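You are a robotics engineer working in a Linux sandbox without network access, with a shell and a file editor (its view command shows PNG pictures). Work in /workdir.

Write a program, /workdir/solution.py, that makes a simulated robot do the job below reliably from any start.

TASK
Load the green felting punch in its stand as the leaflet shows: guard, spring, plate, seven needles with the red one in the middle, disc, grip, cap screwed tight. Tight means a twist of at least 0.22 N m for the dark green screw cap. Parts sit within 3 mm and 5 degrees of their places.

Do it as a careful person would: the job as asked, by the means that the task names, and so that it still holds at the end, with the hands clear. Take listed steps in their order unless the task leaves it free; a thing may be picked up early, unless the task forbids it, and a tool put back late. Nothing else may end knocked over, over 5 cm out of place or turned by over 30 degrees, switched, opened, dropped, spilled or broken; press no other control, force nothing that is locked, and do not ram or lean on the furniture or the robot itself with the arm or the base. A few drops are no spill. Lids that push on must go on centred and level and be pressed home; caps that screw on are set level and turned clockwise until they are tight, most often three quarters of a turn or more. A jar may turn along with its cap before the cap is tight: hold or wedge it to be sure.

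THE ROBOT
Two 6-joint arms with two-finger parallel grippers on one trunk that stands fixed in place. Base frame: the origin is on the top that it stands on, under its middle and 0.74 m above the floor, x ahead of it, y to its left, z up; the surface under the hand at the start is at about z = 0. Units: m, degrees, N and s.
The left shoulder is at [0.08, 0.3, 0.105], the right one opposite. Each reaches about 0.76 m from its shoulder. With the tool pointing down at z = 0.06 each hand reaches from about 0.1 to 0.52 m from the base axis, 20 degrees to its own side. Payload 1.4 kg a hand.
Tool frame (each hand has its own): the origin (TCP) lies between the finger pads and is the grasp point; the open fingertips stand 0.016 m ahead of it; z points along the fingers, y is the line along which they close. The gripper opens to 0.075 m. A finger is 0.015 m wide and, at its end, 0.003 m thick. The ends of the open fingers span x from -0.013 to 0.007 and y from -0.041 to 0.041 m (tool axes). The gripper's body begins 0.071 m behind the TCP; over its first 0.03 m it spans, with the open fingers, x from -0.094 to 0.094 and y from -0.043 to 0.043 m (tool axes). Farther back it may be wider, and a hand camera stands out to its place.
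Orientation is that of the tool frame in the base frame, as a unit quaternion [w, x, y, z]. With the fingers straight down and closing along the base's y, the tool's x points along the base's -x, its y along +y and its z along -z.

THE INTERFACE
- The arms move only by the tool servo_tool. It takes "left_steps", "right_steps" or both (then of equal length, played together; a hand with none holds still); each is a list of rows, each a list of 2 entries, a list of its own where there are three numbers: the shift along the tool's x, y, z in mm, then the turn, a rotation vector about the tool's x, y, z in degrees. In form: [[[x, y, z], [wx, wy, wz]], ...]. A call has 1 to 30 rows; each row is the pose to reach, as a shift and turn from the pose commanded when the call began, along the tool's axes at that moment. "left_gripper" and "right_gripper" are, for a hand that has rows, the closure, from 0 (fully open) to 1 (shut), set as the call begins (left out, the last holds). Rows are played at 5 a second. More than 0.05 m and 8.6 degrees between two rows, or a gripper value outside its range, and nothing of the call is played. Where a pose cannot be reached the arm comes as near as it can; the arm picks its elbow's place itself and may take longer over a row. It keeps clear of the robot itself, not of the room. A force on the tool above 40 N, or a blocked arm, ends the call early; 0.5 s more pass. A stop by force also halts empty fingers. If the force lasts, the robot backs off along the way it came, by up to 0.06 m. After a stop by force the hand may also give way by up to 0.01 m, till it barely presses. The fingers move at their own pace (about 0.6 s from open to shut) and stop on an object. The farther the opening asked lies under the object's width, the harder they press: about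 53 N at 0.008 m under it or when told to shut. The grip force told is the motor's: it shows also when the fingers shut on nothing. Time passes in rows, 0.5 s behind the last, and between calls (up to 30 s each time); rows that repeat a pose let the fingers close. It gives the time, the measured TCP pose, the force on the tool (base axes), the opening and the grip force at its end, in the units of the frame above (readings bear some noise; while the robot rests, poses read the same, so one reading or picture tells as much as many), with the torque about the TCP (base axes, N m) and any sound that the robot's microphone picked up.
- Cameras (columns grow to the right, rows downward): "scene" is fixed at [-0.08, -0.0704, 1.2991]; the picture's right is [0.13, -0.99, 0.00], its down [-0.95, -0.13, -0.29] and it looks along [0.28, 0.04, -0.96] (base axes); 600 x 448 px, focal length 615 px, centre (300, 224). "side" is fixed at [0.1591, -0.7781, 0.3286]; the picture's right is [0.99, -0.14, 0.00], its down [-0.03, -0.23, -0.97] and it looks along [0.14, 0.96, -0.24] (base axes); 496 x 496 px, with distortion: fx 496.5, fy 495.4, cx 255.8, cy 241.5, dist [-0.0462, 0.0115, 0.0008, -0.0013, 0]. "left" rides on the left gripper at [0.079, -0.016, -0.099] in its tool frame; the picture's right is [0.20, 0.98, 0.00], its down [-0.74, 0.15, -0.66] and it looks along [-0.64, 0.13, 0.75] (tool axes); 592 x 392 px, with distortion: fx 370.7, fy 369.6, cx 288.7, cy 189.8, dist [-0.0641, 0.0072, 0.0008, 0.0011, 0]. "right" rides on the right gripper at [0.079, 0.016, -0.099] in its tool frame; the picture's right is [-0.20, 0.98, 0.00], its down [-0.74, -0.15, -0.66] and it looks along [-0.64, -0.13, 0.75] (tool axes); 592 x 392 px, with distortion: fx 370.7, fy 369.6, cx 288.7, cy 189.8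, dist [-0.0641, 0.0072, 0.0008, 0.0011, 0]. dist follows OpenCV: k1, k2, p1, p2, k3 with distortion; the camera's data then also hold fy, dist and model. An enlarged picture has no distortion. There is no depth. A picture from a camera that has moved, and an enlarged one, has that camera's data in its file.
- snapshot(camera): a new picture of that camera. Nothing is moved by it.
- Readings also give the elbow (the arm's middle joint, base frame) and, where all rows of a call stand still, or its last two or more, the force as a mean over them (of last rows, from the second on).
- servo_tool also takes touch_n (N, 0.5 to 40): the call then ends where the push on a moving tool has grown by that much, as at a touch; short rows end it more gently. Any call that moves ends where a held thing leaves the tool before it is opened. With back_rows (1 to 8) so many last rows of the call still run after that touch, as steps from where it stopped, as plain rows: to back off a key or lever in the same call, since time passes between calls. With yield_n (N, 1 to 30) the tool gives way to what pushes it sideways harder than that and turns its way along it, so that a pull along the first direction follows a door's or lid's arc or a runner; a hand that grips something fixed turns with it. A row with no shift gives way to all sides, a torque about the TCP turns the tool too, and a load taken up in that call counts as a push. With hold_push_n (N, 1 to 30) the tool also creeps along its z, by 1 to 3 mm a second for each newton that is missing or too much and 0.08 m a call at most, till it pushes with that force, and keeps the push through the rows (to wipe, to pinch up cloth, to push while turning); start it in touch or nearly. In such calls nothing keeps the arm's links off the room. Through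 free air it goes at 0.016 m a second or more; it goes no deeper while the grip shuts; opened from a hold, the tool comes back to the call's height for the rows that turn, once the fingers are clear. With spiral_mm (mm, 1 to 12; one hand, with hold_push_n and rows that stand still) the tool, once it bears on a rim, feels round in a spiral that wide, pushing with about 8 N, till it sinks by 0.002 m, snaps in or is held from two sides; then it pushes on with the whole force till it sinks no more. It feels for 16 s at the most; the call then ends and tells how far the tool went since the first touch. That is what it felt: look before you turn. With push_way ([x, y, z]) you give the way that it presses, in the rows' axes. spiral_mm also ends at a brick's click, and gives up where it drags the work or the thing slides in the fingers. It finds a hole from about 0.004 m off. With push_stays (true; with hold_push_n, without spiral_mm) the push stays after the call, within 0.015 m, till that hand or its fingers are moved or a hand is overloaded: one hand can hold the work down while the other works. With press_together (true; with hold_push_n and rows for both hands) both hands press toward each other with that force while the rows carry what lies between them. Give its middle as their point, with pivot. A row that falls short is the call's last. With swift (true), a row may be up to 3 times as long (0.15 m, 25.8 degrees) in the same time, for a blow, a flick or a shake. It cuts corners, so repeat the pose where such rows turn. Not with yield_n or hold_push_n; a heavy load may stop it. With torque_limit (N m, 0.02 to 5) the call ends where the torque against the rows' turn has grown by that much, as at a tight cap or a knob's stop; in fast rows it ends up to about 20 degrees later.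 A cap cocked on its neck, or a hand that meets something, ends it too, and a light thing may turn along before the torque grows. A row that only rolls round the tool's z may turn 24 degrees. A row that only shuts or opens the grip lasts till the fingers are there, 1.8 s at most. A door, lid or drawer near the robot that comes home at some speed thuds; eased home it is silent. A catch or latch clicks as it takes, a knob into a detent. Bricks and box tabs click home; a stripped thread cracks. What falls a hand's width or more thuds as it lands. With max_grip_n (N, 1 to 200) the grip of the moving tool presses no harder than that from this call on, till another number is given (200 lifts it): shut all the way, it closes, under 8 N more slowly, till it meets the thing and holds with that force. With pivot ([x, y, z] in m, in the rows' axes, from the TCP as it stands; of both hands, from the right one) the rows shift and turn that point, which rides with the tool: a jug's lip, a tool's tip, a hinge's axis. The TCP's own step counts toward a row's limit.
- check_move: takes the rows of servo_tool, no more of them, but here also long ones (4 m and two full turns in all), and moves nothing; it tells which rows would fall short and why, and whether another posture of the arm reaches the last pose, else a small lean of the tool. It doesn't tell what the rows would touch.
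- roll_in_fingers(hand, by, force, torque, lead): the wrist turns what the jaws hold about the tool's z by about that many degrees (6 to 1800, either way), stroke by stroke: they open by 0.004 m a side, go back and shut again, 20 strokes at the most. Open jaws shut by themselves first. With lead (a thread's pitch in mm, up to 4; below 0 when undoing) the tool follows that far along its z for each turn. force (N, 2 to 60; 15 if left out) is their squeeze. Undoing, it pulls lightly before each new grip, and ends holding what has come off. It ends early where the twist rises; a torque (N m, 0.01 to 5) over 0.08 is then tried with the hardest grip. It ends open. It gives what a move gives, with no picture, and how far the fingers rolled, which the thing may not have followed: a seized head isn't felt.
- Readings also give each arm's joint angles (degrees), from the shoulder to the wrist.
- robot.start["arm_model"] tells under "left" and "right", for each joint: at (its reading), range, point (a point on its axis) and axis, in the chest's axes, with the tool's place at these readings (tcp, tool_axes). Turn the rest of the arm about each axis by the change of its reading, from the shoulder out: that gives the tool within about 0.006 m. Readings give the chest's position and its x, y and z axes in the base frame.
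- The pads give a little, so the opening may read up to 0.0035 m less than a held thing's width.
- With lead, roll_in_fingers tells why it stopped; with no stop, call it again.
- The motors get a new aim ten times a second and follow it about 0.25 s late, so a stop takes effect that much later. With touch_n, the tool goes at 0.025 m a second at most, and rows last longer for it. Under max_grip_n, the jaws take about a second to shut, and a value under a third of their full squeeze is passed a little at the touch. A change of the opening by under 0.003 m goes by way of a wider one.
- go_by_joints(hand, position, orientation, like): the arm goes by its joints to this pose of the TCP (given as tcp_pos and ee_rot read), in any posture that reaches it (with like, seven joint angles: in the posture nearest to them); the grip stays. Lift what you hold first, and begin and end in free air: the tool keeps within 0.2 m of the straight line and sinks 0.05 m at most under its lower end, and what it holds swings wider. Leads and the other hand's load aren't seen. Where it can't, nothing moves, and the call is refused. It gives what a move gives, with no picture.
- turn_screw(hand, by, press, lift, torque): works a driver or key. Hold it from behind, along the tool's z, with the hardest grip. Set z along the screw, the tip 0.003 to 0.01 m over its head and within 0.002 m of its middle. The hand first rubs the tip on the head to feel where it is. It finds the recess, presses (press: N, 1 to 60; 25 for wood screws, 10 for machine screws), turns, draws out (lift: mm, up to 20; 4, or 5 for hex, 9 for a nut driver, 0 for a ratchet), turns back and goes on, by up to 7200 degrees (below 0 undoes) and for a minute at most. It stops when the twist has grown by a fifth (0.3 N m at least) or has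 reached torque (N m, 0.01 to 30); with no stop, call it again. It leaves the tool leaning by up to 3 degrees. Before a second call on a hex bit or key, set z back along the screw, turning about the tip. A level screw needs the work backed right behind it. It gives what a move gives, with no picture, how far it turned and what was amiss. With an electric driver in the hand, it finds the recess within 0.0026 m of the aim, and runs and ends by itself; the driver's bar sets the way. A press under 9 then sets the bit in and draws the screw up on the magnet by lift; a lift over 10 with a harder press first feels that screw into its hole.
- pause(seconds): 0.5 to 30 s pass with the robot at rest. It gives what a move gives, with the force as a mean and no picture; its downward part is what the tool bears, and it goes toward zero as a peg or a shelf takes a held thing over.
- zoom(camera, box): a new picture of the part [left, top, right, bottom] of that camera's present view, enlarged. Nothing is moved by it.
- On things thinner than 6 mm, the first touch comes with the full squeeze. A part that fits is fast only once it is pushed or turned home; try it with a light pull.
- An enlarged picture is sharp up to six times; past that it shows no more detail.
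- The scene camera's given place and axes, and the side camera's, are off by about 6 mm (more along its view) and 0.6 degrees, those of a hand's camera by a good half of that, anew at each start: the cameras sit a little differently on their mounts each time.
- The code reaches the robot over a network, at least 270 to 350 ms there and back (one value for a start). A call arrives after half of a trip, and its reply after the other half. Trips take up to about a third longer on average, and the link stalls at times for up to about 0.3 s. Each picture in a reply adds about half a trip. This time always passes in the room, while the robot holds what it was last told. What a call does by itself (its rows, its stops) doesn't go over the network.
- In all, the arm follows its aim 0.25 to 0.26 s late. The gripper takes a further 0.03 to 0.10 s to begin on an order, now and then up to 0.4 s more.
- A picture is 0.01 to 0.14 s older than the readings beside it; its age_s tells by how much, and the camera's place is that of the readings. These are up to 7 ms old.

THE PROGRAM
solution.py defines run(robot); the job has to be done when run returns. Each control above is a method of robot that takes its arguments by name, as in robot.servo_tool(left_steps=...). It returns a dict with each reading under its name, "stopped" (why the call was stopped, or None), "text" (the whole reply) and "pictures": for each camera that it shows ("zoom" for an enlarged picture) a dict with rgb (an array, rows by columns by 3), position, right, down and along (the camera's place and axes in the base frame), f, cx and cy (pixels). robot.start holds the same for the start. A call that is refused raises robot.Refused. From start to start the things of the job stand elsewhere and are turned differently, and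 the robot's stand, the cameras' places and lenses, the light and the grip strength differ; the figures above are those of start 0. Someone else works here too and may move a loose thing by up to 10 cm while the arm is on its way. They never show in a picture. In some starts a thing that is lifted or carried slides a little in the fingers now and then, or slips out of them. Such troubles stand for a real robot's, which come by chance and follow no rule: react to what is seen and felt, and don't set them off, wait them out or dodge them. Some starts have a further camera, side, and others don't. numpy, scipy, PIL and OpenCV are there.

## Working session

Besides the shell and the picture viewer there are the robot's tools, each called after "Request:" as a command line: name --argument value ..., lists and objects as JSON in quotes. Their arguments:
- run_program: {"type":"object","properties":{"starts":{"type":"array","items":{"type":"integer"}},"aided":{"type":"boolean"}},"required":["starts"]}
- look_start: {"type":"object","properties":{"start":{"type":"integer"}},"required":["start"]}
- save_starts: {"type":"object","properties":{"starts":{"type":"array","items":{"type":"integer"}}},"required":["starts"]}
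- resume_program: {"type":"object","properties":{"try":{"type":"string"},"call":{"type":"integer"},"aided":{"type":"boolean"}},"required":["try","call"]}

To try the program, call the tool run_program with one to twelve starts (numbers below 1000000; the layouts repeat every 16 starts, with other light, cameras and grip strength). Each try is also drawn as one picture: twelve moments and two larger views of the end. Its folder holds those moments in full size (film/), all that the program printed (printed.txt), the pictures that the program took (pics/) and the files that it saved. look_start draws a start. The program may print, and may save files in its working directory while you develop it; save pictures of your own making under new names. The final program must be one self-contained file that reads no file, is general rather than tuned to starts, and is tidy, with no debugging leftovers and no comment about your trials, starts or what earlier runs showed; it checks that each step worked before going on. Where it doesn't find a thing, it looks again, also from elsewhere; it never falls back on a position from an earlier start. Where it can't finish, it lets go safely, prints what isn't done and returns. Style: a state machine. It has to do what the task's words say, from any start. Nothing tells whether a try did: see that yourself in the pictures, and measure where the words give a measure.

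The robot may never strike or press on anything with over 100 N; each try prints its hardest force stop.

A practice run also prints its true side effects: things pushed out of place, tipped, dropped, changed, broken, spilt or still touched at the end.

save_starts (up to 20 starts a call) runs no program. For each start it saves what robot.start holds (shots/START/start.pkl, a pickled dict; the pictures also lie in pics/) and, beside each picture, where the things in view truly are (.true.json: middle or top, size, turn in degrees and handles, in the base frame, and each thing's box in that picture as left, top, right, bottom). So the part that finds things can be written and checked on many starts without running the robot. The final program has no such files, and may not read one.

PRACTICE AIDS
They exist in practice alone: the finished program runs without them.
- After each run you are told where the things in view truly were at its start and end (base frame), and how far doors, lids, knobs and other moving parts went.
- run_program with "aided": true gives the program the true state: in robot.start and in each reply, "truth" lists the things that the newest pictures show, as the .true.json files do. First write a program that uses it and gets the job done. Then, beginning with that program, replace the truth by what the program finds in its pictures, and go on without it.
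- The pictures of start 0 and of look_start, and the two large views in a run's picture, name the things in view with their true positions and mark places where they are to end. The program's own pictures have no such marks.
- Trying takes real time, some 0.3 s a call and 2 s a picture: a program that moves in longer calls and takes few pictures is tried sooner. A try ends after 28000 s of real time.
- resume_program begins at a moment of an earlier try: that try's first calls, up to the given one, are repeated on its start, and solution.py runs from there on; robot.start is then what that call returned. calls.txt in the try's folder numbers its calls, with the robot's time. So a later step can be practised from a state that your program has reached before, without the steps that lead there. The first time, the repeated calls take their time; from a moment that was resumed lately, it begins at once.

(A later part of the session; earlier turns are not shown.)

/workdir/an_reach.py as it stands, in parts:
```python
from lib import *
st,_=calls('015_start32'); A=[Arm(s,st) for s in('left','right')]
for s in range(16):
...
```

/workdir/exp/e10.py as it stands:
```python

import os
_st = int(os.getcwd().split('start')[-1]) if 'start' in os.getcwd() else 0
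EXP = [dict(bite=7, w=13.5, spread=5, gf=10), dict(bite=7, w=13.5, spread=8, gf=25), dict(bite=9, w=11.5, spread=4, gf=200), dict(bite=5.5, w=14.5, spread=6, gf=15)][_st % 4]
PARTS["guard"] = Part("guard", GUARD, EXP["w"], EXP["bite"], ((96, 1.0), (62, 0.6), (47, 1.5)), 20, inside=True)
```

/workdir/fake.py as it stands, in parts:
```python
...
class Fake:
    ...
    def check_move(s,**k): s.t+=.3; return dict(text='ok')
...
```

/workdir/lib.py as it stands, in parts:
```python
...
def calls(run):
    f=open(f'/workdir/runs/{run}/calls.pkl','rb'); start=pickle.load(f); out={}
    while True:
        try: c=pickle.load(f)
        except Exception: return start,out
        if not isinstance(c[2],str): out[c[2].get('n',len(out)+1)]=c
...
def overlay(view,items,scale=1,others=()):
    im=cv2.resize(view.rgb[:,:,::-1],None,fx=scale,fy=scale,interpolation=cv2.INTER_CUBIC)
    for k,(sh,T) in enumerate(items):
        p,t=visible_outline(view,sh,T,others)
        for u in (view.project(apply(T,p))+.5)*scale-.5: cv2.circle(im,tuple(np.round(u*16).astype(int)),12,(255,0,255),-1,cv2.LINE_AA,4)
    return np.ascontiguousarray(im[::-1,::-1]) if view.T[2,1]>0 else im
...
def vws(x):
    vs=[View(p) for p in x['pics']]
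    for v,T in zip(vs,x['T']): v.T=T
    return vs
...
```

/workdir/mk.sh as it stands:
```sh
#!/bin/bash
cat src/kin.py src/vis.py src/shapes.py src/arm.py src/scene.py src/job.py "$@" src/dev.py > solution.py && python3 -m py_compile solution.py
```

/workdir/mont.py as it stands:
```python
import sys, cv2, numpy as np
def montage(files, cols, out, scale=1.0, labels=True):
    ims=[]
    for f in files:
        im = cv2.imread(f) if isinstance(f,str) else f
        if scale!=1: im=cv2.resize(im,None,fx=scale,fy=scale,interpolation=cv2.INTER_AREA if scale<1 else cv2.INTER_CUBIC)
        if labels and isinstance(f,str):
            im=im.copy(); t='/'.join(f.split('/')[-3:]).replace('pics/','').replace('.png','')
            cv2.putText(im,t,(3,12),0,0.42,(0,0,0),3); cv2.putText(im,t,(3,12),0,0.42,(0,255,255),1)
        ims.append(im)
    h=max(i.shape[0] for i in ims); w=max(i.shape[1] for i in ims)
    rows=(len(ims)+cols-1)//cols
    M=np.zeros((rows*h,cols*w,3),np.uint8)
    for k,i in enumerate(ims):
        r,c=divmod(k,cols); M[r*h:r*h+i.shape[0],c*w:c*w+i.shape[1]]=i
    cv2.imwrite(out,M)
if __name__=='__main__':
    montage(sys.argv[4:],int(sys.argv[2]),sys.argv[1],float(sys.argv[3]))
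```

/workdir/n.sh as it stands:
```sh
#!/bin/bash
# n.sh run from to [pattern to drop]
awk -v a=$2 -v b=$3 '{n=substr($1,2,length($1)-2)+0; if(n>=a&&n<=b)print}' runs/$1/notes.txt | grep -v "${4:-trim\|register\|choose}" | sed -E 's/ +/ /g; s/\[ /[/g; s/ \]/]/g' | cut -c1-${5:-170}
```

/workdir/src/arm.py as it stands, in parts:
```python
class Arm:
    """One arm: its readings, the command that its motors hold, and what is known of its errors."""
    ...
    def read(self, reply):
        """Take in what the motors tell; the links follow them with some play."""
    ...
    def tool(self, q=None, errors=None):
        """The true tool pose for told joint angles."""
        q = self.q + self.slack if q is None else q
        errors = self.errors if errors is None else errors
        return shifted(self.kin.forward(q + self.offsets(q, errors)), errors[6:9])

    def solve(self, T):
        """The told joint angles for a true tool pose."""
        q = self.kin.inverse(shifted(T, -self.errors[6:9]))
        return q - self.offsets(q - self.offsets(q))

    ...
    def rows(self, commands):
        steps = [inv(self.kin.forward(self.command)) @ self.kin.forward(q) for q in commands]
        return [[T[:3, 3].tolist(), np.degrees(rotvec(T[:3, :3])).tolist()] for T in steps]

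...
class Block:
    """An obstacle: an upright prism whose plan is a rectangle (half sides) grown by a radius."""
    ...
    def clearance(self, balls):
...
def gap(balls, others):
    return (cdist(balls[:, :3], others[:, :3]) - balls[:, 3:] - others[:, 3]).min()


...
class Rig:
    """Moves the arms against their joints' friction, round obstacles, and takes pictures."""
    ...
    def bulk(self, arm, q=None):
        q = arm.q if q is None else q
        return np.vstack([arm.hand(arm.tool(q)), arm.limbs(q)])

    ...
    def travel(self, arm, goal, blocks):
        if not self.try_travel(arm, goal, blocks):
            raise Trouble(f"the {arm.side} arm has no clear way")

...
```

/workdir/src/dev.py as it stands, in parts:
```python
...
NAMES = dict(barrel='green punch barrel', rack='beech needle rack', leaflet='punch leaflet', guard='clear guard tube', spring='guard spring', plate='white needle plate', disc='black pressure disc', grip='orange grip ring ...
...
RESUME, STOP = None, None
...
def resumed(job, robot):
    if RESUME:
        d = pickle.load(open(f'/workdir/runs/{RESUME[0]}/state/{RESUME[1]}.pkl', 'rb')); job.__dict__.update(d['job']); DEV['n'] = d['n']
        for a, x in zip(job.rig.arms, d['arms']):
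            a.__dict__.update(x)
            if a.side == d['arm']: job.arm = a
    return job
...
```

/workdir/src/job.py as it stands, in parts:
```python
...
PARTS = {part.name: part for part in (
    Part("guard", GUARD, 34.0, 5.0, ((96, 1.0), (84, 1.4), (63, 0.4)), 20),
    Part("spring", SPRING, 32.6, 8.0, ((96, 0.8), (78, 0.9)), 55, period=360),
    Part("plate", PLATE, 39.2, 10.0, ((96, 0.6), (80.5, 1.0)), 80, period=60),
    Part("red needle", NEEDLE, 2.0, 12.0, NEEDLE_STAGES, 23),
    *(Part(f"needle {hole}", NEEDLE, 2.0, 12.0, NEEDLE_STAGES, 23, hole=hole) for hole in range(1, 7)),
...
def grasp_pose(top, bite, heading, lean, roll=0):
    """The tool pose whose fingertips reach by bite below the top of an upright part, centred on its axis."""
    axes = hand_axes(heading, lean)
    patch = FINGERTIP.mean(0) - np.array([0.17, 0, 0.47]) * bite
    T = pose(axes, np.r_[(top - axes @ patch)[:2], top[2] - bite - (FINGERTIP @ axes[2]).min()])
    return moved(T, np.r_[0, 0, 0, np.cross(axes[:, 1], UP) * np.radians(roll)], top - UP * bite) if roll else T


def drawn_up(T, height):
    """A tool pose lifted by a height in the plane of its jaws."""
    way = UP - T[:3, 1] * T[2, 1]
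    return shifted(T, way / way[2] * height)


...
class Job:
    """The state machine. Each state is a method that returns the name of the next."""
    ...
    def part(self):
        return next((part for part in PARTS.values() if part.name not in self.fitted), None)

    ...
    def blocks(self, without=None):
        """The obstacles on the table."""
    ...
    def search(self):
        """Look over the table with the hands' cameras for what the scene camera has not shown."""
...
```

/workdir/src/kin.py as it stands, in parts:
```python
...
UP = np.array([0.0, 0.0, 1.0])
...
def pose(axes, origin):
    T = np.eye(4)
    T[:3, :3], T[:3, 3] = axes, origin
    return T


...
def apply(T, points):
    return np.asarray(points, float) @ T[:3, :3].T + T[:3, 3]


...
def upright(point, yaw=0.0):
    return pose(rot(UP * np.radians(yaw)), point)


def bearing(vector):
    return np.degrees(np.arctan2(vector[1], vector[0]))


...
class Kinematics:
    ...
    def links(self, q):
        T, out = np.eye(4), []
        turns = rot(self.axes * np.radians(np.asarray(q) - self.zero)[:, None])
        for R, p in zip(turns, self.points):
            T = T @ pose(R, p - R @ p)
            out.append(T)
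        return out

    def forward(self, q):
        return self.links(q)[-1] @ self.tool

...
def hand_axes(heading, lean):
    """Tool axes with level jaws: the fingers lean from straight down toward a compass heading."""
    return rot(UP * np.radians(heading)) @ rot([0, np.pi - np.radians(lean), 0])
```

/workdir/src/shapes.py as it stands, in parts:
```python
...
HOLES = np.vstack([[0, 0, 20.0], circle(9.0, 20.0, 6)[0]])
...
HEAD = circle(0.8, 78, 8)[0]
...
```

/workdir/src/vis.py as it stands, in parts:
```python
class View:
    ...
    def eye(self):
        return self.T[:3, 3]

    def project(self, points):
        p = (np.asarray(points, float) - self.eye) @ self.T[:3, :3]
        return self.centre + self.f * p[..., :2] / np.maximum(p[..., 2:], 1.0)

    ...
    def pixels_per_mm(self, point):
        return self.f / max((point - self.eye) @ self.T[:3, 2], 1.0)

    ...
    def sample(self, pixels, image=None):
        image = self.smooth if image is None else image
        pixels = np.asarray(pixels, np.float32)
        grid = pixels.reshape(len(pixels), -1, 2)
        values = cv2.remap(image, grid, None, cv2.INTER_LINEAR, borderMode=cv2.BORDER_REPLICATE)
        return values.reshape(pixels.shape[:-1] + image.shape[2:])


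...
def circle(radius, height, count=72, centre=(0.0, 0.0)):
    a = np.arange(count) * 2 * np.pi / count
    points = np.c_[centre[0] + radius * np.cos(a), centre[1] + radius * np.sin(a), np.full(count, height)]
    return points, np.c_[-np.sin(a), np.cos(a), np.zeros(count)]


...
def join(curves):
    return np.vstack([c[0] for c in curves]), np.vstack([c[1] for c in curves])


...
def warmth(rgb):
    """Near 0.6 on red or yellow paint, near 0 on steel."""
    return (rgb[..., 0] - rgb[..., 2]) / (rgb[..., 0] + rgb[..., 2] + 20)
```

```bash
cd /workdir && grep -H "STOP" runs/014_start*/notes.txt | sed 's/runs.014_start//; s/notes.txt//' | cut -c1-420; ./n.sh 014_start42 544 560 "trim\|register" 200; python3 - <<'E'
from lib import *
st,C=calls('014_start42')
for n in range(430,562):
    c=C[n]
    if c[0]=='check_move' and n%9==0 or n>556: print(n,c[0],len(c[1].get('right_steps',[])),[l for l in c[2]['text'].split('\n') if not l.startswith(("left_", "right_", "chest", "time", "left j", "right j"))][0][:260])
E
```

```text
35/:[191] STOP ['right hand out of reach, approached as far as the arm can: row 8 (row 8: the arm would meet the other arm; short by 0.025 m and 6.0 degrees)']
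37/:[561] STOP ['right hand out of reach, approached as far as the arm can: row 6 (row 6: the arm would meet the other arm; short by 0.004 m and 0.0 degrees)']
37/:[563] STOP ['right hand out of reach, approached as far as the arm can: row 3 (row 3: the arm would meet the other arm; short by 0.006 m and 0.0 degrees)']
37/:[565] STOP ['right hand out of reach, approached as far as the arm can: row 3 (row 3: the arm would meet the other arm; short by 0.005 m and 0.0 degrees)']
37/:[567] STOP ['right hand out of reach, approached as far as the arm can: row 2 (row 2: the arm would meet the other arm; short by 0.005 m and 0.0 degrees)']
37/:[569] STOP ['right hand out of reach, approached as far as the arm can: row 1 (row 1: the arm would meet the other arm; short by 0.004 m and 0.0 degrees)']
37/:[571] STOP ['right hand out of reach, approached as far as the arm can: row 3 (row 3: the arm would meet the other arm; short by 0.007 m and 0.0 degrees)']
37/:[573] STOP ['right hand out of reach, approached as far as the arm can: row 2 (row 2: the arm would meet the other arm; short by 0.004 m and 0.0 degrees)']
37/:[575] STOP ['right hand out of reach, approached as far as the arm can: row 4 (row 4: the arm would meet the other arm; short by 0.004 m and 0.0 degrees)']
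37/:[576] STOP ['right hand out of reach, approached as far as the arm can: row 1 (row 1: the arm would meet the other arm; short by 0.006 m and 0.0 degrees)']
37/:[577] STOP ['right hand out of reach, approached as far as the arm can: row 1 (row 1: the arm would meet the other arm; short by 0.005 m and 0.0 degrees)']
37/:[578] STOP ['right hand out of reach, approached as far as the arm can: row 1 (row 1: the arm would meet the other arm; short by 0.005 m and 0.0 degrees)']
37/:[579] STOP ['right hand out of reach, approached as far as the arm can: row 1 (row 1: the arm would meet the other arm; short by 0.006 m and 0.0 degrees)']
37/:[580] STOP ['right hand out of reach, approached as far as the arm can: row 1 (row 1: the arm would meet the other arm; short by 0.005 m and 0.0 degrees)']
39/:[583] STOP ["right hand out of reach, approached as far as the arm can: row 9 (row 9: the arm would meet the robot's body; short by 0.005 m and 0.0 degrees)"]
42/:[558] STOP ["right hand out of reach, approached as far as the arm can: row 21 (row 21: the arm would meet the robot's body; short by 0.009 m and 3.0 degrees)"]
42/:[694] STOP ["right hand out of reach, approached as far as the arm can: row 19 (row 19: the arm would meet the robot's body; short by 0.005 m and 3.0 degrees)"]
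42/:[830] STOP ["right hand out of reach, approached as far as the arm can: row 19 (row 19: the arm would meet the robot's body; short by 0.006 m and 3.0 degrees)"]
42/:[946] STOP ["right hand out of reach, approached as far as the arm can: row 19 (row 19: the arm would meet the robot's body; short by 0.006 m and 4.0 degrees)"]
43/:[611] STOP ['left hand out of reach, approached as far as the arm can: row 8 (row 8: the arm would meet the other arm; short by 0.003 m and 1.0 degrees)']
[555] grasp plan disc 33.61 right (60, -15, 6)
[558] STOP ["right hand out of reach, approached as far as the arm can: row 21 (row 21: the arm would meet the robot's body; short by 0.009 m and 3.0 degrees)"]
[559] TROUBLE pick the right arm was stopped: out of reach
[559] STATE recover disc t 741.0
[560] STATE survey disc t 742.3
477 check_move 2 every row is in reach
504 check_move 25 right hand would fall short: row 19, 20, 21, 22, 23, 24, 25 (row 19: the arm would meet the robot's body; short by 0.003 m and 5.0 degrees; no clear posture reaches the last pose from here)
513 check_move 28 right hand would fall short: row 28 (row 28: the arm would meet the robot's body; short by 0.012 m and 3.0 degrees; no clear posture reaches the last pose from here)
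522 check_move 28 right hand would fall short: row 22, 23, 24, 25, 26, 27, 28 (row 22: the arm would meet the robot's body; short by 0.003 m and 4.0 degrees; no clear posture reaches the last pose from here)
531 check_move 22 right hand would fall short: row 17, 18, 19, 20, 21, 22 (row 17: the arm would meet the robot's body; short by 0.003 m and 4.0 degrees; no clear posture reaches the last pose from here)
540 check_move 25 right hand would fall short: row 25 (row 25: the arm would meet the robot's body; short by 0.013 m and 3.0 degrees; no clear posture reaches the last pose from here)
549 check_move 26 right hand would fall short: row 21, 22, 23, 24, 25, 26 (row 21: the arm would meet the robot's body; short by 0.003 m and 3.0 degrees; no clear posture reaches the last pose from here)
557 check_move 20 every row is in reach
558 servo_tool 23 right hand out of reach, approached as far as the arm can: row 21 (row 21: the arm would meet the robot's body; short by 0.009 m and 3.0 degrees)Traceback (most recent call last):
  File "<stdin>", line 5, in <module>
IndexError: list index out of range
```

```bash
cd /workdir && cat > an_disc.py <<'E'
from lib import *
import glob
st,C=calls('014_start42'); S=sorted((int(os.path.basename(f)[:-4]),f) for f in glob.glob('runs/014_start42/state/*.pkl'))
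class R: start=st
job=Job(R); n=[n for n,f in S if n<555][-1]; RESUME=('014_start42',n)
import lib; lib.RESUME=RESUME; resumed(job,R); rig=job.rig; part=job.part; print(n,job.state,part.name,{k:T[:2,3].round() for k,T in job.places.items()},[a.errors for a in rig.arms])
top=apply(job.places['disc'],UP*14); blocks=job.blocks('disc'); rows=[]
for arm in rig.arms:
    other=rig.bulk(rig.other(arm),rig.other(arm).rest)
    for h,l,r in itertools.product(range(-180,180,10),range(-45,66,5),(-12,0,12)):
        T=grasp_pose(top,8,h,l,r); qs=[arm.solve(drawn_up(T,z)) for z in (0,58)]; m=min(map(arm.kin.margin,qs))
        if m<4: continue
        t=[]
        for q in qs:
            hand,limbs=arm.hand(arm.tool(q),45),arm.limbs(q); mv=np.vstack([hand,limbs[3:]]); t.append([gap(hand,limbs[:8]),gap(mv,other),min(b.clearance(mv) for b in blocks),(hand[:15,2]-hand[:15,3]).min()])
        t=np.min(t,0); rows.append((t.min(),arm.side,h,l,r,round(m),t.round()))
for side in('left','right'):
    for r in sorted([r for r in rows if r[1]==side],key=lambda r:-r[0])[:14]: print(r[1:])
pickle.dump(rows,open('disc_rows.pkl','wb')); print(sum(r[0]>0 for r in rows))
E
python3 an_disc.py | sed 's/array//g'
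```

```text
494 pick disc {'leaflet': ([401., -25.]), 'barrel': ([ 211., -131.]), 'rack': ([307.,   3.]), 'grip': ([ 317., -244.]), 'cap': ([ 133., -119.]), 'disc': ([ 132., -304.])} [([ 1.27,  0.24,  0.22,  1.56,  1.76, -1.83,  8.44, -0.23, -1.44,  0.01]), ([ -1.09,   0.57,  -1.22,  -3.86,  -0.75,   2.43, -26.24,  -1.79,  -3.03,   0.05])]
('left', -70, 35, -12, 6, ([183.,  13.,  12.,  29.]))
('left', 30, -40, -12, 8, ([197.,  21.,  11.,  10.]))
('left', -70, 40, -12, 23, ([219.,  13.,   9.,  17.]))
('left', -60, 35, -12, 10, ([198.,   7.,  32.,  29.]))
('left', -60, 40, -12, 25, ([220.,   6.,  32.,  17.]))
('left', -70, 45, -12, 34, ([228.,  14.,  10.,   5.]))
('left', -60, 45, -12, 35, ([227.,   6.,  34.,   5.]))
('left', -50, 35, -12, 11, ([208.,   1.,  42.,  29.]))
('left', -140, 40, 12, 8, ([202.,  18.,   1.,  17.]))
('left', 30, -45, -12, 10, ([201.,  30.,   7.,   0.]))
('left', -50, 40, -12, 24, ([218.,  -1.,  41.,  17.]))
('left', -50, 45, -12, 33, ([225.,  -2.,  35.,   5.]))
('left', -70, 45, 0, 26, ([223.,  -2.,  16.,   5.]))
('left', -80, 40, 0, 15, ([205.,  -0.,  -2.,  18.]))
('right', 50, -10, 12, 5, ([ 28., 471.,  47.,  64.]))
('right', -50, -10, -12, 5, ([ 26., 451.,  90.,  64.]))
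('right', -60, -10, -12, 5, ([ 26., 452.,  83.,  64.]))
('right', -50, -5, -12, 6, ([ 25., 444.,  86.,  72.]))
('right', 60, -10, 12, 4, ([ 25., 468.,  42.,  64.]))
('right', 50, -5, 12, 6, ([ 24., 472.,  57.,  72.]))
('right', -70, -10, -12, 4, ([ 22., 452.,  76.,  64.]))
('right', -60, -5, -12, 5, ([ 22., 445.,  77.,  72.]))
('right', 70, -10, 12, 4, ([ 21., 454.,  41.,  64.]))
('right', 60, -5, 12, 5, ([ 21., 475.,  52.,  72.]))
('right', -50, 0, -12, 6, ([ 21., 438.,  84.,  79.]))
('right', 50, 0, 12, 6, ([ 20., 469.,  67.,  79.]))
('right', -70, -5, -12, 5, ([ 19., 448.,  70.,  72.]))
('right', 70, -5, 12, 5, ([ 18., 467.,  51.,  72.]))
110
```

```bash
cd /workdir && cat > exp/scan.py <<'E'

def run(robot):
    rig = Rig(robot); out = []
    for arm in rig.arms: rig.travel(arm, arm.rest, [Block(np.eye(4), (2000, 2000), 0, 90)])
    top = np.array([138, -303, 14.])
    for arm, hs, ls, mid in ((rig.arms[1], range(-100, 101, 10), range(-45, 11, 5), [220, -300, 120]), (rig.arms[0], range(-150, -39, 10), range(30, 51, 5), [200, 100, 200])):
        rig.travel(arm, arm.solve(pose(hand_axes(bearing(mid[:2] - arm.kin.base), 0), mid)), [])
        for h, l, r in itertools.product(hs, ls, (-18, -12, -6, 0, 6, 12, 18)):
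            T = grasp_pose(top, 8, h, l, r); qs = [arm.solve(drawn_up(T, z)) for z in (58, 30, 0)]; m = min(map(arm.kin.margin, qs))
            if m < 2: continue
            try: t = robot.check_move(**{f"{arm.side}_steps": arm.rows(qs)})["text"]
            except robot.Refused as e: t = 'refused ' + str(e)
            out.append((arm.side, h, l, r, m, qs, t))
        rig.travel(arm, arm.rest, [])
    pickle.dump(out, open('scan.pkl', 'wb'))
E
./mk.sh exp/e10.py exp/scan.py
```

```text
(no output)
```

Request:
run_program --starts '[42]' --aided true

```text
start 42: the program crashed; ended at 618 s after 1681 calls; force stops 0; side effects: none; picture: runs/016_start42/film.png
truly, at the start (base frame, m): clear guard tube middle [0.01, 0.112, 0.018], turned -144.0 degrees; guard spring middle [0.134, 0.027, 0.012], turned -120.0 degrees; white needle plate middle [0.165, 0.226, 0.013], turned 70.0 degrees; yellow topped needle middle [0.305, 0.094, 0.047], turned 3.0 degrees; black pressure disc middle [0.138, -0.303, 0.007], turned 100.0 degrees; orange grip ring middle [0.322, -0.242, 0.01], turned -22.0 degrees; dark green screw cap middle [0.138, -0.119, 0.022], turned 116.0 degrees; mended teal t-shirt middle [0.499, -0.467, 0.033], its own corners (two of the hem, then the upper outer ends) [[0.401, -0.493, 0.002], [0.492, -0.505, 0.002], [0.572, -0.534, 0.003], [0.458, -0.398, 0.003]], the middle of its top edge [0.601, -0.433, 0.009], 22% lying open; green punch barrel middle [0.215, -0.13, 0.07], turned -90.0 degrees; folded teal t-shirt middle [0.243, -0.474, 0.03], turned -89.0 degrees; folded teal t-shirt middle [0.249, -0.469, 0.01], turned -91.0 degrees; punch leaflet middle [0.498, -0.008, 0.133], turned -81.0 degrees; beech needle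 rack middle [0.307, 0.004, 0.023], turned -87.0 degrees
truly, at the end (base frame, m): clear guard tube middle [0.01, 0.112, 0.018], turned -144.0 degrees; guard spring middle [0.134, 0.027, 0.012], turned -120.0 degrees; white needle plate middle [0.165, 0.226, 0.013], turned 70.0 degrees; yellow topped needle middle [0.305, 0.094, 0.047], turned 3.0 degrees; black pressure disc middle [0.138, -0.303, 0.007], turned 100.0 degrees; orange grip ring middle [0.322, -0.242, 0.01], turned -22.0 degrees; dark green screw cap middle [0.138, -0.119, 0.022], turned 116.0 degrees; folded teal t-shirt middle [0.243, -0.474, 0.03], turned -89.0 degrees; folded teal t-shirt middle [0.249, -0.469, 0.01], turned -91.0 degrees; mended teal t-shirt middle [0.499, -0.467, 0.033], its own corners (two of the hem, then the upper outer ends) [[0.401, -0.493, 0.002], [0.492, -0.505, 0.002], [0.572, -0.534, 0.003], [0.458, -0.398, 0.003]], the middle of its top edge [0.601, -0.433, 0.009], 22% lying open; green punch barrel middle [0.215, -0.13, 0.07], turned -90.0 degrees
Traceback (most recent call last):
  File "solution.py", line 1858, in run
    try: _run(Recorder(robot))
         ~~~~^^^^^^^^^^^^^^^^^
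  File "solution.py", line 1788, in run
    rig.travel(arm, arm.solve(pose(hand_axes(bearing(mid[:2] - arm.kin.base), 0), mid)), [])
    ~~~~~~~~~~^^^^^^^^^^^^^^^^^^^^^^^^^^^^^^^^^^^^^^^^^^^^^^^^^^^^^^^^^^^^^^^^^^^^^^^^^^^^^^
  File "solution.py", line 924, in travel
    raise Trouble(f"the {arm.side} arm has no clear way")
<run_path>.Trouble: the left arm has no clear way
```

```bash
cd /workdir && cat > an_scan.py <<'E'
from lib import *
st,C=calls('016_start42'); arm=Arm('right',st); top=np.array([138,-303,14.]); W=[]
for h,l,r in itertools.product(range(-100,101,10),range(-45,11,5),(-18,-12,-6,0,6,12,18)):
    T=grasp_pose(top,8,h,l,r); qs=[arm.solve(drawn_up(T,z)) for z in (58,30,0)]; m=min(map(arm.kin.margin,qs))
    if m>=2: W.append((h,l,r,m,qs))
ck=[c[2]['text'] for n,c in C.items() if c[0]=='check_move' and len(c[1].get('right_steps',[]))==3]; print(len(W),len(ck))
pickle.dump((W,ck),open('scan.pkl','wb'))
D={w[:3]:(t,w[3]) for w,t in zip(W,ck)}
import re
def ch(k):
    if k not in D: return ' '
    t,m=D[k]
    if 'short' not in t: return 'O'
    return str(sum(2**(int(i)-1) for i in re.search(r'row ([\d, ]+)\(',t)[1].replace(',',' ').split()))
for l in range(-45,11,5): print(f'{l:3d}',' | '.join(''.join(ch((h,l,r)) for h in range(-100,101,10)) for r in (-18,-12,-6,0,6,12,18)))
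E
python3 an_scan.py
```

```text
1643 1643
-45 766O          6777777 | 77771        67777777 | 7773511     O77777777 | 7777711O     O7777777 | 777771OO      1157777 | 77777777       117777 | 7777777          O677
-40 76611       O47777777 | 7777111OOOOO467777777 | 7773511OOOO4677777777 | 7777311OOO46667777777 | 777771OO6664O45577777 | 7777777764OOOO1117777 | 777777774       OO677
-35 766311OOOOOO467777777 | 7777111OOOO4477777777 | 7777311OOO46777777777 | 7777311OO467777777777 | 777771O46766645577777 | 777777777644441137777 | 77777777644OOOOOO6677
-30 777711OOOOO446777777  | 7777311OOOO4677777777 | 7777311OO446777777777 | 7777311O4677777777777 | 777771467776665777777 | 777777777764445177777 | 7777777776444O1136677
-25 777731OOOOO467777777  | 7777731OOO46777777777 | 7777731OO467777777777 | 7777731O4677777777777 | 777777567777677777777 | 777777777766445377777 |  77777777644441177667
-20 777771OOOOO46777777   | 7777731OOO4677777777  | 7777731OO467777777777 | 777773144677777777777 | 777777577777777777777 | 777777777776657777777 |  77777777766441777677
-15 777777OOOO446777777   | 7777771OO44677777777  | 7777773O4667777777777 | 777777346777777777777 | 777777577777777777777 | 777777777776677777777 |   7777777766443777777
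-10 7777772OOO466777777   | 7777777OO46677777777  | 7777777O4677777777777 | 777777746777777777777 | 777777777777777777777 |  77777777776677777777 |   7777777766647777777
 -5 7777776OO446677777    | 7777777OO46677777777  | 777777734677777777777 | 777777776777777777777 | 777777777777777777777 |  77777777777677777777 |   7777777766677777777
  0 77777776O446777777    | 77777776446777777777  | 777777774677777777777 | 777777776777777777777 | 777777777777777777777 |  77777777777677777777 |    777777776677777777
  5 77777776644677777     | 77777777646777777777  | 777777776677777777777 | 777777776777777777777 | 777777777777777777777 |  77777777777777777777 |    777777777677777777
 10 77777776666777777     | 7777777766677777777   | 77777777667777777777  | 77777777777777777777  |  77777777777777777777 |  77777777777777777777 |     77777777677777777
```

```bash
cd /workdir && cat > an_scan2.py <<'E'
from lib import *
import re
from scipy.optimize import minimize
from scipy.special import logsumexp,expit
st,_=calls('015_start32'); arm=Arm('right',st); W,ck=pickle.load(open('scan.pkl','rb')); Q=[];Y=[]
for w,t in zip(W,ck):
    bad=[int(i) for i in re.search(r'row ([\d, ]+)\(',t)[1].replace(',',' ').split()] if 'short' in t else []
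    for k,q in enumerate(w[4]): Q.append(q); Y.append(k+1 not in bad)
print(collections.Counter(re.search(r'row \d: ([^;]*)',t)[1] for t in ck if 'short' in t))
Y=np.array(Y); T=np.array([arm.kin.forward(q) for q in Q]); L=[arm.kin.links(q) for q in Q]
S=np.array([apply(l[1],arm.kin.points[1]) for l in L]); E=np.array([apply(l[2],arm.kin.points[2]) for l in L])
g=np.array([gap(arm.hand(t,45),arm.limbs(q)[:8]) for t,q in zip(T,Q)]); print('mine ok',np.percentile(g[Y],[0,5,50]),'bad',np.percentile(g[~Y],[50,95,100]))
def seg(P,A,B):
    d=B-A; t=np.clip(((P-A)*d).sum(-1)/(d*d).sum(-1),0,1); return np.linalg.norm(P-A-t[...,None]*d,axis=-1)
def dist(p):
    H=p[3:].reshape(-1,4); P=np.einsum('nij,kj->nki',T[:,:3,:3],H[:,:3])+T[:,None,:3,3]
    return np.c_[seg(P,np.array([60,-300,0.]),np.array([60,-300,p[0]]))-p[1]-H[:,3],seg(P,S[:,None],E[:,None])-p[2]-H[:,3]]
def res(p,p0): 
    d=-logsumexp(-dist(p),1); return np.r_[np.sqrt(np.logaddexp(0,-d*np.where(Y,1,-1)/1.)*np.where(Y,2,1)),(p-p0)/15]
for H in ([(85,16,-105,30),(-80,0,-90,35),(-44,0,-165,40),(0,0,-90,40),(0,0,-30,25)],[(85,16,-105,30),(-90,30,-85,20),(-90,-30,-85,20),(80,30,-85,20),(80,-30,-85,20),(-44,0,-165,40),(-44,0,-110,40),(0,0,-30,25)]):
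    p0=np.r_[80,45,40,np.ravel(H)]; p=least_squares(res,p0,args=(p0,),max_nfev=60).x; D=dist(p); d=D.min(1)
    print(p[:3],p[3:].reshape(-1,4).round(),((d>0)!=Y).sum(),Y.sum(),np.percentile(d[Y],[0,1]),np.percentile(d[~Y],[99,100]),np.bincount(D.argmin(1)[abs(d)<4]))
E
python3 an_scan2.py
```

```text
Counter({"the arm would meet the robot's body": 1540})
mine ok [-31.71 -26.11  -5.31] bad [-18.74  13.45  20.54]
[80.   58.69 69.55] [[  75.   19. -131.   -2.]
 [ -80.   -0.  -90.   35.]
 [ -44.    0. -165.   40.]
 [-101.    3.  -92.  101.]
 [ -46.   -1.   11.   39.]] 338 739 [-17.23  -7.53] [ 4.45 12.52] [  0   0   0   0  71 261   0   0 127 356]
[80.   37.99 39.36] [[  77.   19. -124.   24.]
 [ -90.   30.  -85.   20.]
 [ -90.  -30.  -85.   20.]
 [   5.   47.  -36.   18.]
 [  10.  -57.  -48.   10.]
 [ -44.   -0. -165.   40.]
 [ -30.   -5. -104.   58.]
 [  -2.  -35.    4.   17.]] 193 739 [-7.13 -2.89] [2.39 8.89] [  0   0   0   3   0   0   0  42 290   0   0 135  79   0  12 121]
```

```bash
cd /workdir && cat > an_scan3.py <<'E'
exec(open('an_scan2.py').read().split('g=np.array')[0])
G=[]
for t,q in zip(T,Q):
    h=arm.hand(t,75); h=np.vstack([np.c_[apply(t,[(80,16,-105),(79,17,-115),(77,19,-124)]),[26]*3],h[1:]]); l=arm.limbs(q)[:8]
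    G.append(cdist(h[:,:3],l[:,:3])-h[:,3:]-l[:,3])
G=np.array(G); print(G[Y].min(0).round().astype(int)[[0,1,2,3,4,5,6,7,8,9,10,12,17,19,22,25,28,31,33,36,39,42]][:,:6])
for k in range(3):
  for c in (3,4,5):
    a=G[:,k].min(1); b=G[:,c:].min((1,2)); best=min(((((a>x)&(b>y))!=Y).sum(),x,y) for x in range(-25,15) for y in range(-5,25)); print(k,c,best)
E
python3 an_scan3.py
```

```text
Counter({"the arm would meet the robot's body": 1540})
[[ 56   9  -2 -13 -15  -4]
 [ 65  17   4  -8 -10  -2]
 [ 74  26  11  -1  -5   1]
 [ 70  18  -1  -1  14  38]
 [ 90  40  21  28  50  76]
 [104  60  45  56  80 109]
 [139  88  69  70  85 110]
 [ 63  20  10  26  51  83]
 [ 68  29  14  33  63  93]
 [ 72  37  25  31  53  84]
 [ 80  52  43  53  74 108]
 [ 82  62  48  49  71 106]
 [  3   2   7  39  83 130]
 [  6   2   5  33  75 122]
 [ 15   4   4  27  66 112]
 [ 27  10   5  18  54  97]
 [ 47  19  16  15  43  83]
 [  1   2   8  38  82 129]
 [  4   3   7  32  74 121]
 [ 11   5   6  27  65 111]
 [ 22  10   7  17  54  96]
 [ 42  15  11  15  42  83]]
0 3 (np.int64(235), -11, 7)
0 4 (np.int64(232), -11, 7)
0 5 (np.int64(232), -11, 7)
1 3 (np.int64(237), -6, 7)
1 4 (np.int64(229), -6, 7)
1 5 (np.int64(229), -6, 7)
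2 3 (np.int64(224), 1, 6)
2 4 (np.int64(215), 1, 7)
2 5 (np.int64(215), 1, 7)
```

```bash
cd /workdir && cat >> lib.py <<'E'
def load(run,n):
    global RESUME
    class R: start=pickle.load(open(f'/workdir/runs/{run}/calls.pkl','rb'))
    job=Job(R); RESUME=(run,max(k for k in (int(f[:-4]) for f in os.listdir(f'/workdir/runs/{run}/state')) if k<=n)); return resumed(job,R)
def true_xy(s):
    tr={t['name']:t for k in (s%16,s%16+16) for f in glob.glob(f'/workdir/shots/{k}/pics/*.true.json') for t in json.load(open(f))['things']}
    p={k:np.array(tr[v]['centre'][:2])*1000 for k,v in NAMES.items() if v in tr}; p.setdefault('barrel',np.array([265,19.] if s%16==1 else [215,-30.])); return p
E
cat > an_off.py <<'E'
from lib import *
for s in range(32,44):
    job=load(f'014_start{s}',75); p=true_xy(s); off=job.places['barrel'][:2,3]-p['barrel']
    d=[np.mean([(a.tool(x[0])-a.kin.forward(x[0]))[:3,3] for x in a.sightings],0) for a in job.rig.arms]
    print(s,off.round(),'shift',*[(a.errors[6:8]-off).round() for a in job.rig.arms],'drift',*[(x-np.r_[off,0]).round() for x in d],*[a.errors[:6].round(1) for a in job.rig.arms])
E
python3 an_off.py | sed -E 's/ +/ /g; s/\[ /[/g; s/\. / /g; s/\.\]/]/g'
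```

```text
32 [3 5] shift [7 0] [12 0] drift [5 2 -3] [4 -13 -5] [1.4 0.4 -0.2 0.8 2.4 -0.7] [-1.3 0.6 0.4 3.6 -1.6 -1.9]
33 [4 -2] shift [10 3] [0 1] drift [4 8 -3] [2 -5 -2] [1.3 0.5 0.5 1.3 2.2 2.7] [-0.2 -0.1 0.6 0.5 1.2 0.4]
34 [19 18] shift [-8 -1] [10 4] drift [-6 -7 -2] [8 -9 -0] [0.1 -0.4 0.4 -1.8 0.2 1 ] [1.1 -0.3 1 1.7 3.1 -2.1]
35 [-5 -11] shift [5 4] [-16 1] drift [-2 7 -5] [-6 10 0] [-0.3 0.5 0.2 1.1 -1.4 2.8] [-0.7 -0.1 -1.1 -2.4 0.1 2 ]
36 [5 -2] shift [1 0] [-31 -1] drift [3 -0 -3] [-12 18 -2] [0.5 1 -0.8 0.5 1.5 -1.7] [-1.5 -0.3 -1.2 -5.5 -2 3.7]
37 [-12 3] shift [12 3] [-0 -1] drift [6 14 -4] [0 -2 -1] [0.6 0.2 0.6 2.4 1.4 2.2] [-0.6 0.1 1 -0.7 -1.4 -3.2]
38 [-0 6] shift [1 3] [-12 -5] drift [-3 3 -3] [-15 4 -2] [-0.1 0.4 -0.3 0.6 -1.5 0.4] [-1.3 -0 -0.9 -1.2 -2.8 6 ]
39 [-2 2] shift [-20 -3] [-29 1] drift [-4 -12 -1] [-6 21 -2] [-0.4 1.1 -1.2 -2.3 2 -1.7] [0.3 -0.3 -0.3 -6.7 0.5 -2.4]
40 [-3 -10] shift [1 1] [-6 5] drift [2 7 -3] [2 8 -1] [0.3 0.5 0.1 1.1 2.5 2.5] [0.2 -0.5 -0.2 -1.3 -0 -7.2]
41 [12 -12] shift [-10 -2] [6 0] drift [-3 0 -2] [4 -4 -3] [-1 0.5 -0.5 0.3 1.6 3.6] [0.8 -0.2 0.4 0.9 -0 -4.7]
42 [-4 -1] shift [12 2] [-23 -1] drift [8 7 -5] [-9 14 0] [1.2 0.7 0 1.4 1.7 -1.8] [-1.1 0.6 -1.2 -3.9 -0.7 2.4]
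43 [-6 -4] shift [-12 -2] [-3 3] drift [-5 -13 1] [3 -2 -2] [0.2 -0 -0.8 -2.2 0.2 -2.1] [0.6 0.1 0.5 -0.6 3.5 0 ]
```

```bash
cd /workdir && cat > an_pl.py <<'E'
from lib import *
X=pickle.load(open('PL.pkl','rb')); ims=[]; F=[];E=[]
for x in X:
    if x['tag'].startswith('placed') and 'needle' in x['tag']:
        vs=vws(x); b=x['job']['places']['barrel']; P=b@x['job']['fitted']['plate']; k=PARTS[x['tag'][7:]].hole
        for h in range(7):
            at=upright(apply(P,HOLES[h])*[1,1,0]+UP*23); r=[]
            for v in vs:
                w=warmth(v.sample(v.project(apply(at,HEAD)))); base=np.median(warmth(v.sample(v.project(apply(P,circle(18.6,25)[0]))))); r+=[w.max()-base,np.median(w)-base]
            (F if h==k else E if h>k else []).append(r+[(r[0]+r[2])/2,(r[1]+r[3])/2])
        if k==6: ims+=[cv2.resize(overlay(v,[])[30:250,146:446],None,fx=1,fy=1) for v in vs[:1]]
print(len(F),np.percentile(F,[0,3,50],axis=0)); print(len(E),np.percentile(E,[50,97,100],axis=0)); montage(ims,4,'v/g.jpg',1)
E
python3 an_pl.py
```

```text
59 [[0.43 0.33 0.02 0.02 0.25 0.22]
 [0.45 0.37 0.33 0.21 0.4  0.29]
 [0.54 0.45 0.48 0.39 0.51 0.42]]
186 [[0.01 0.   0.01 0.   0.01 0.  ]
 [0.03 0.02 0.03 0.02 0.02 0.01]
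 [0.04 0.03 0.03 0.02 0.03 0.02]]
```

View /workdir/v/g.jpg

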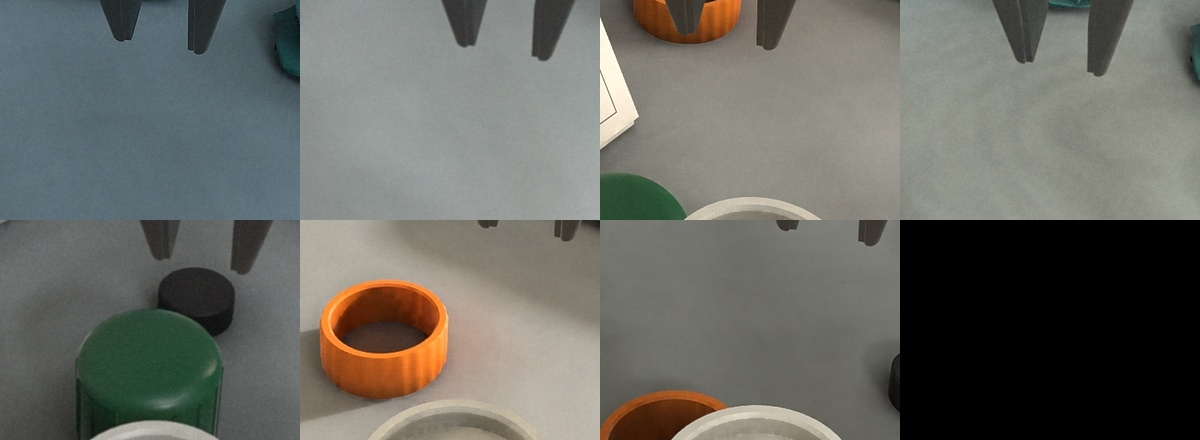

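```bash
cd /workdir && cat > an_pl.py <<'E'
from lib import *
X=pickle.load(open('PL.pkl','rb')); ims=[]; F=[]
for x in X:
    if x['tag'].startswith('placed') and 'needle' in x['tag']:
        vs=vws(x); b=x['job']['places']['barrel']; P=b@x['job']['fitted']['plate']; k=PARTS[x['tag'][7:]].hole
        at=apply(P,HOLES[k])*[1,1,0]+np.outer(np.arange(105,150),UP)
        w=np.min([warmth(v.sample(v.project(at)))-np.median(warmth(v.sample(v.project(apply(P,circle(18.6,25)[0]))))) for v in vs],0); F.append((w>.2).sum())
        if k==6:
            v=vs[0]; c=v.project(apply(P,UP*22)); r=int(24*v.pixels_per_mm(P[:3,3])); ims.append(cv2.resize(cv2.getRectSubPix(v.rgb[:,:,::-1].copy(),(2*r,int(1.5*r)),tuple(c))[::-1,::-1],(300,225),interpolation=cv2.INTER_CUBIC)); print(x['run'],[t['foot_top_z'] for t in x['truth'] if 'topped' in t['name']])
print(np.array(F)); montage(ims,4,'v/g.jpg',1)
E
python3 an_pl.py
```

```text
014_start35 [[0.023, 0.102], [0.023, 0.102], [0.023, 0.102], [0.023, 0.102], [0.023, 0.102], [0.023, 0.102], [0.023, 0.102]]
014_start37 [[0.023, 0.102], [0.023, 0.102], [0.023, 0.102], [0.023, 0.102], [0.023, 0.102], [0.023, 0.102], [0.023, 0.102]]
014_start38 [[0.023, 0.102], [0.023, 0.102], [0.023, 0.102], [0.023, 0.102], [0.023, 0.102], [0.023, 0.102], [0.023, 0.102]]
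014_start39 [[0.023, 0.102], [0.023, 0.102], [0.023, 0.102], [0.023, 0.102], [0.023, 0.102], [0.023, 0.102], [0.023, 0.102]]
014_start41 [[0.023, 0.102], [0.023, 0.102], [0.023, 0.102], [0.023, 0.102], [0.023, 0.102], [0.023, 0.102], [0.023, 0.102]]
014_start42 [[0.023, 0.102], [0.023, 0.102], [0.023, 0.102], [0.023, 0.102], [0.023, 0.102], [0.023, 0.102]]
014_start43 [[0.023, 0.102], [0.023, 0.102], [0.023, 0.102], [0.023, 0.102], [0.023, 0.102], [0.023, 0.102], [0.023, 0.102]]
[0 0 0 2 1 1 0 0 0 0 0 0 0 0 0 0 0 2 2 3 0 0 2 2 0 0 0 0 0 0 1 0 0 0 0 0 0 0 0 0 0 0 1 1 2 0 0 0 0 1 1 0 0 0 0 0 0 1 1]
```

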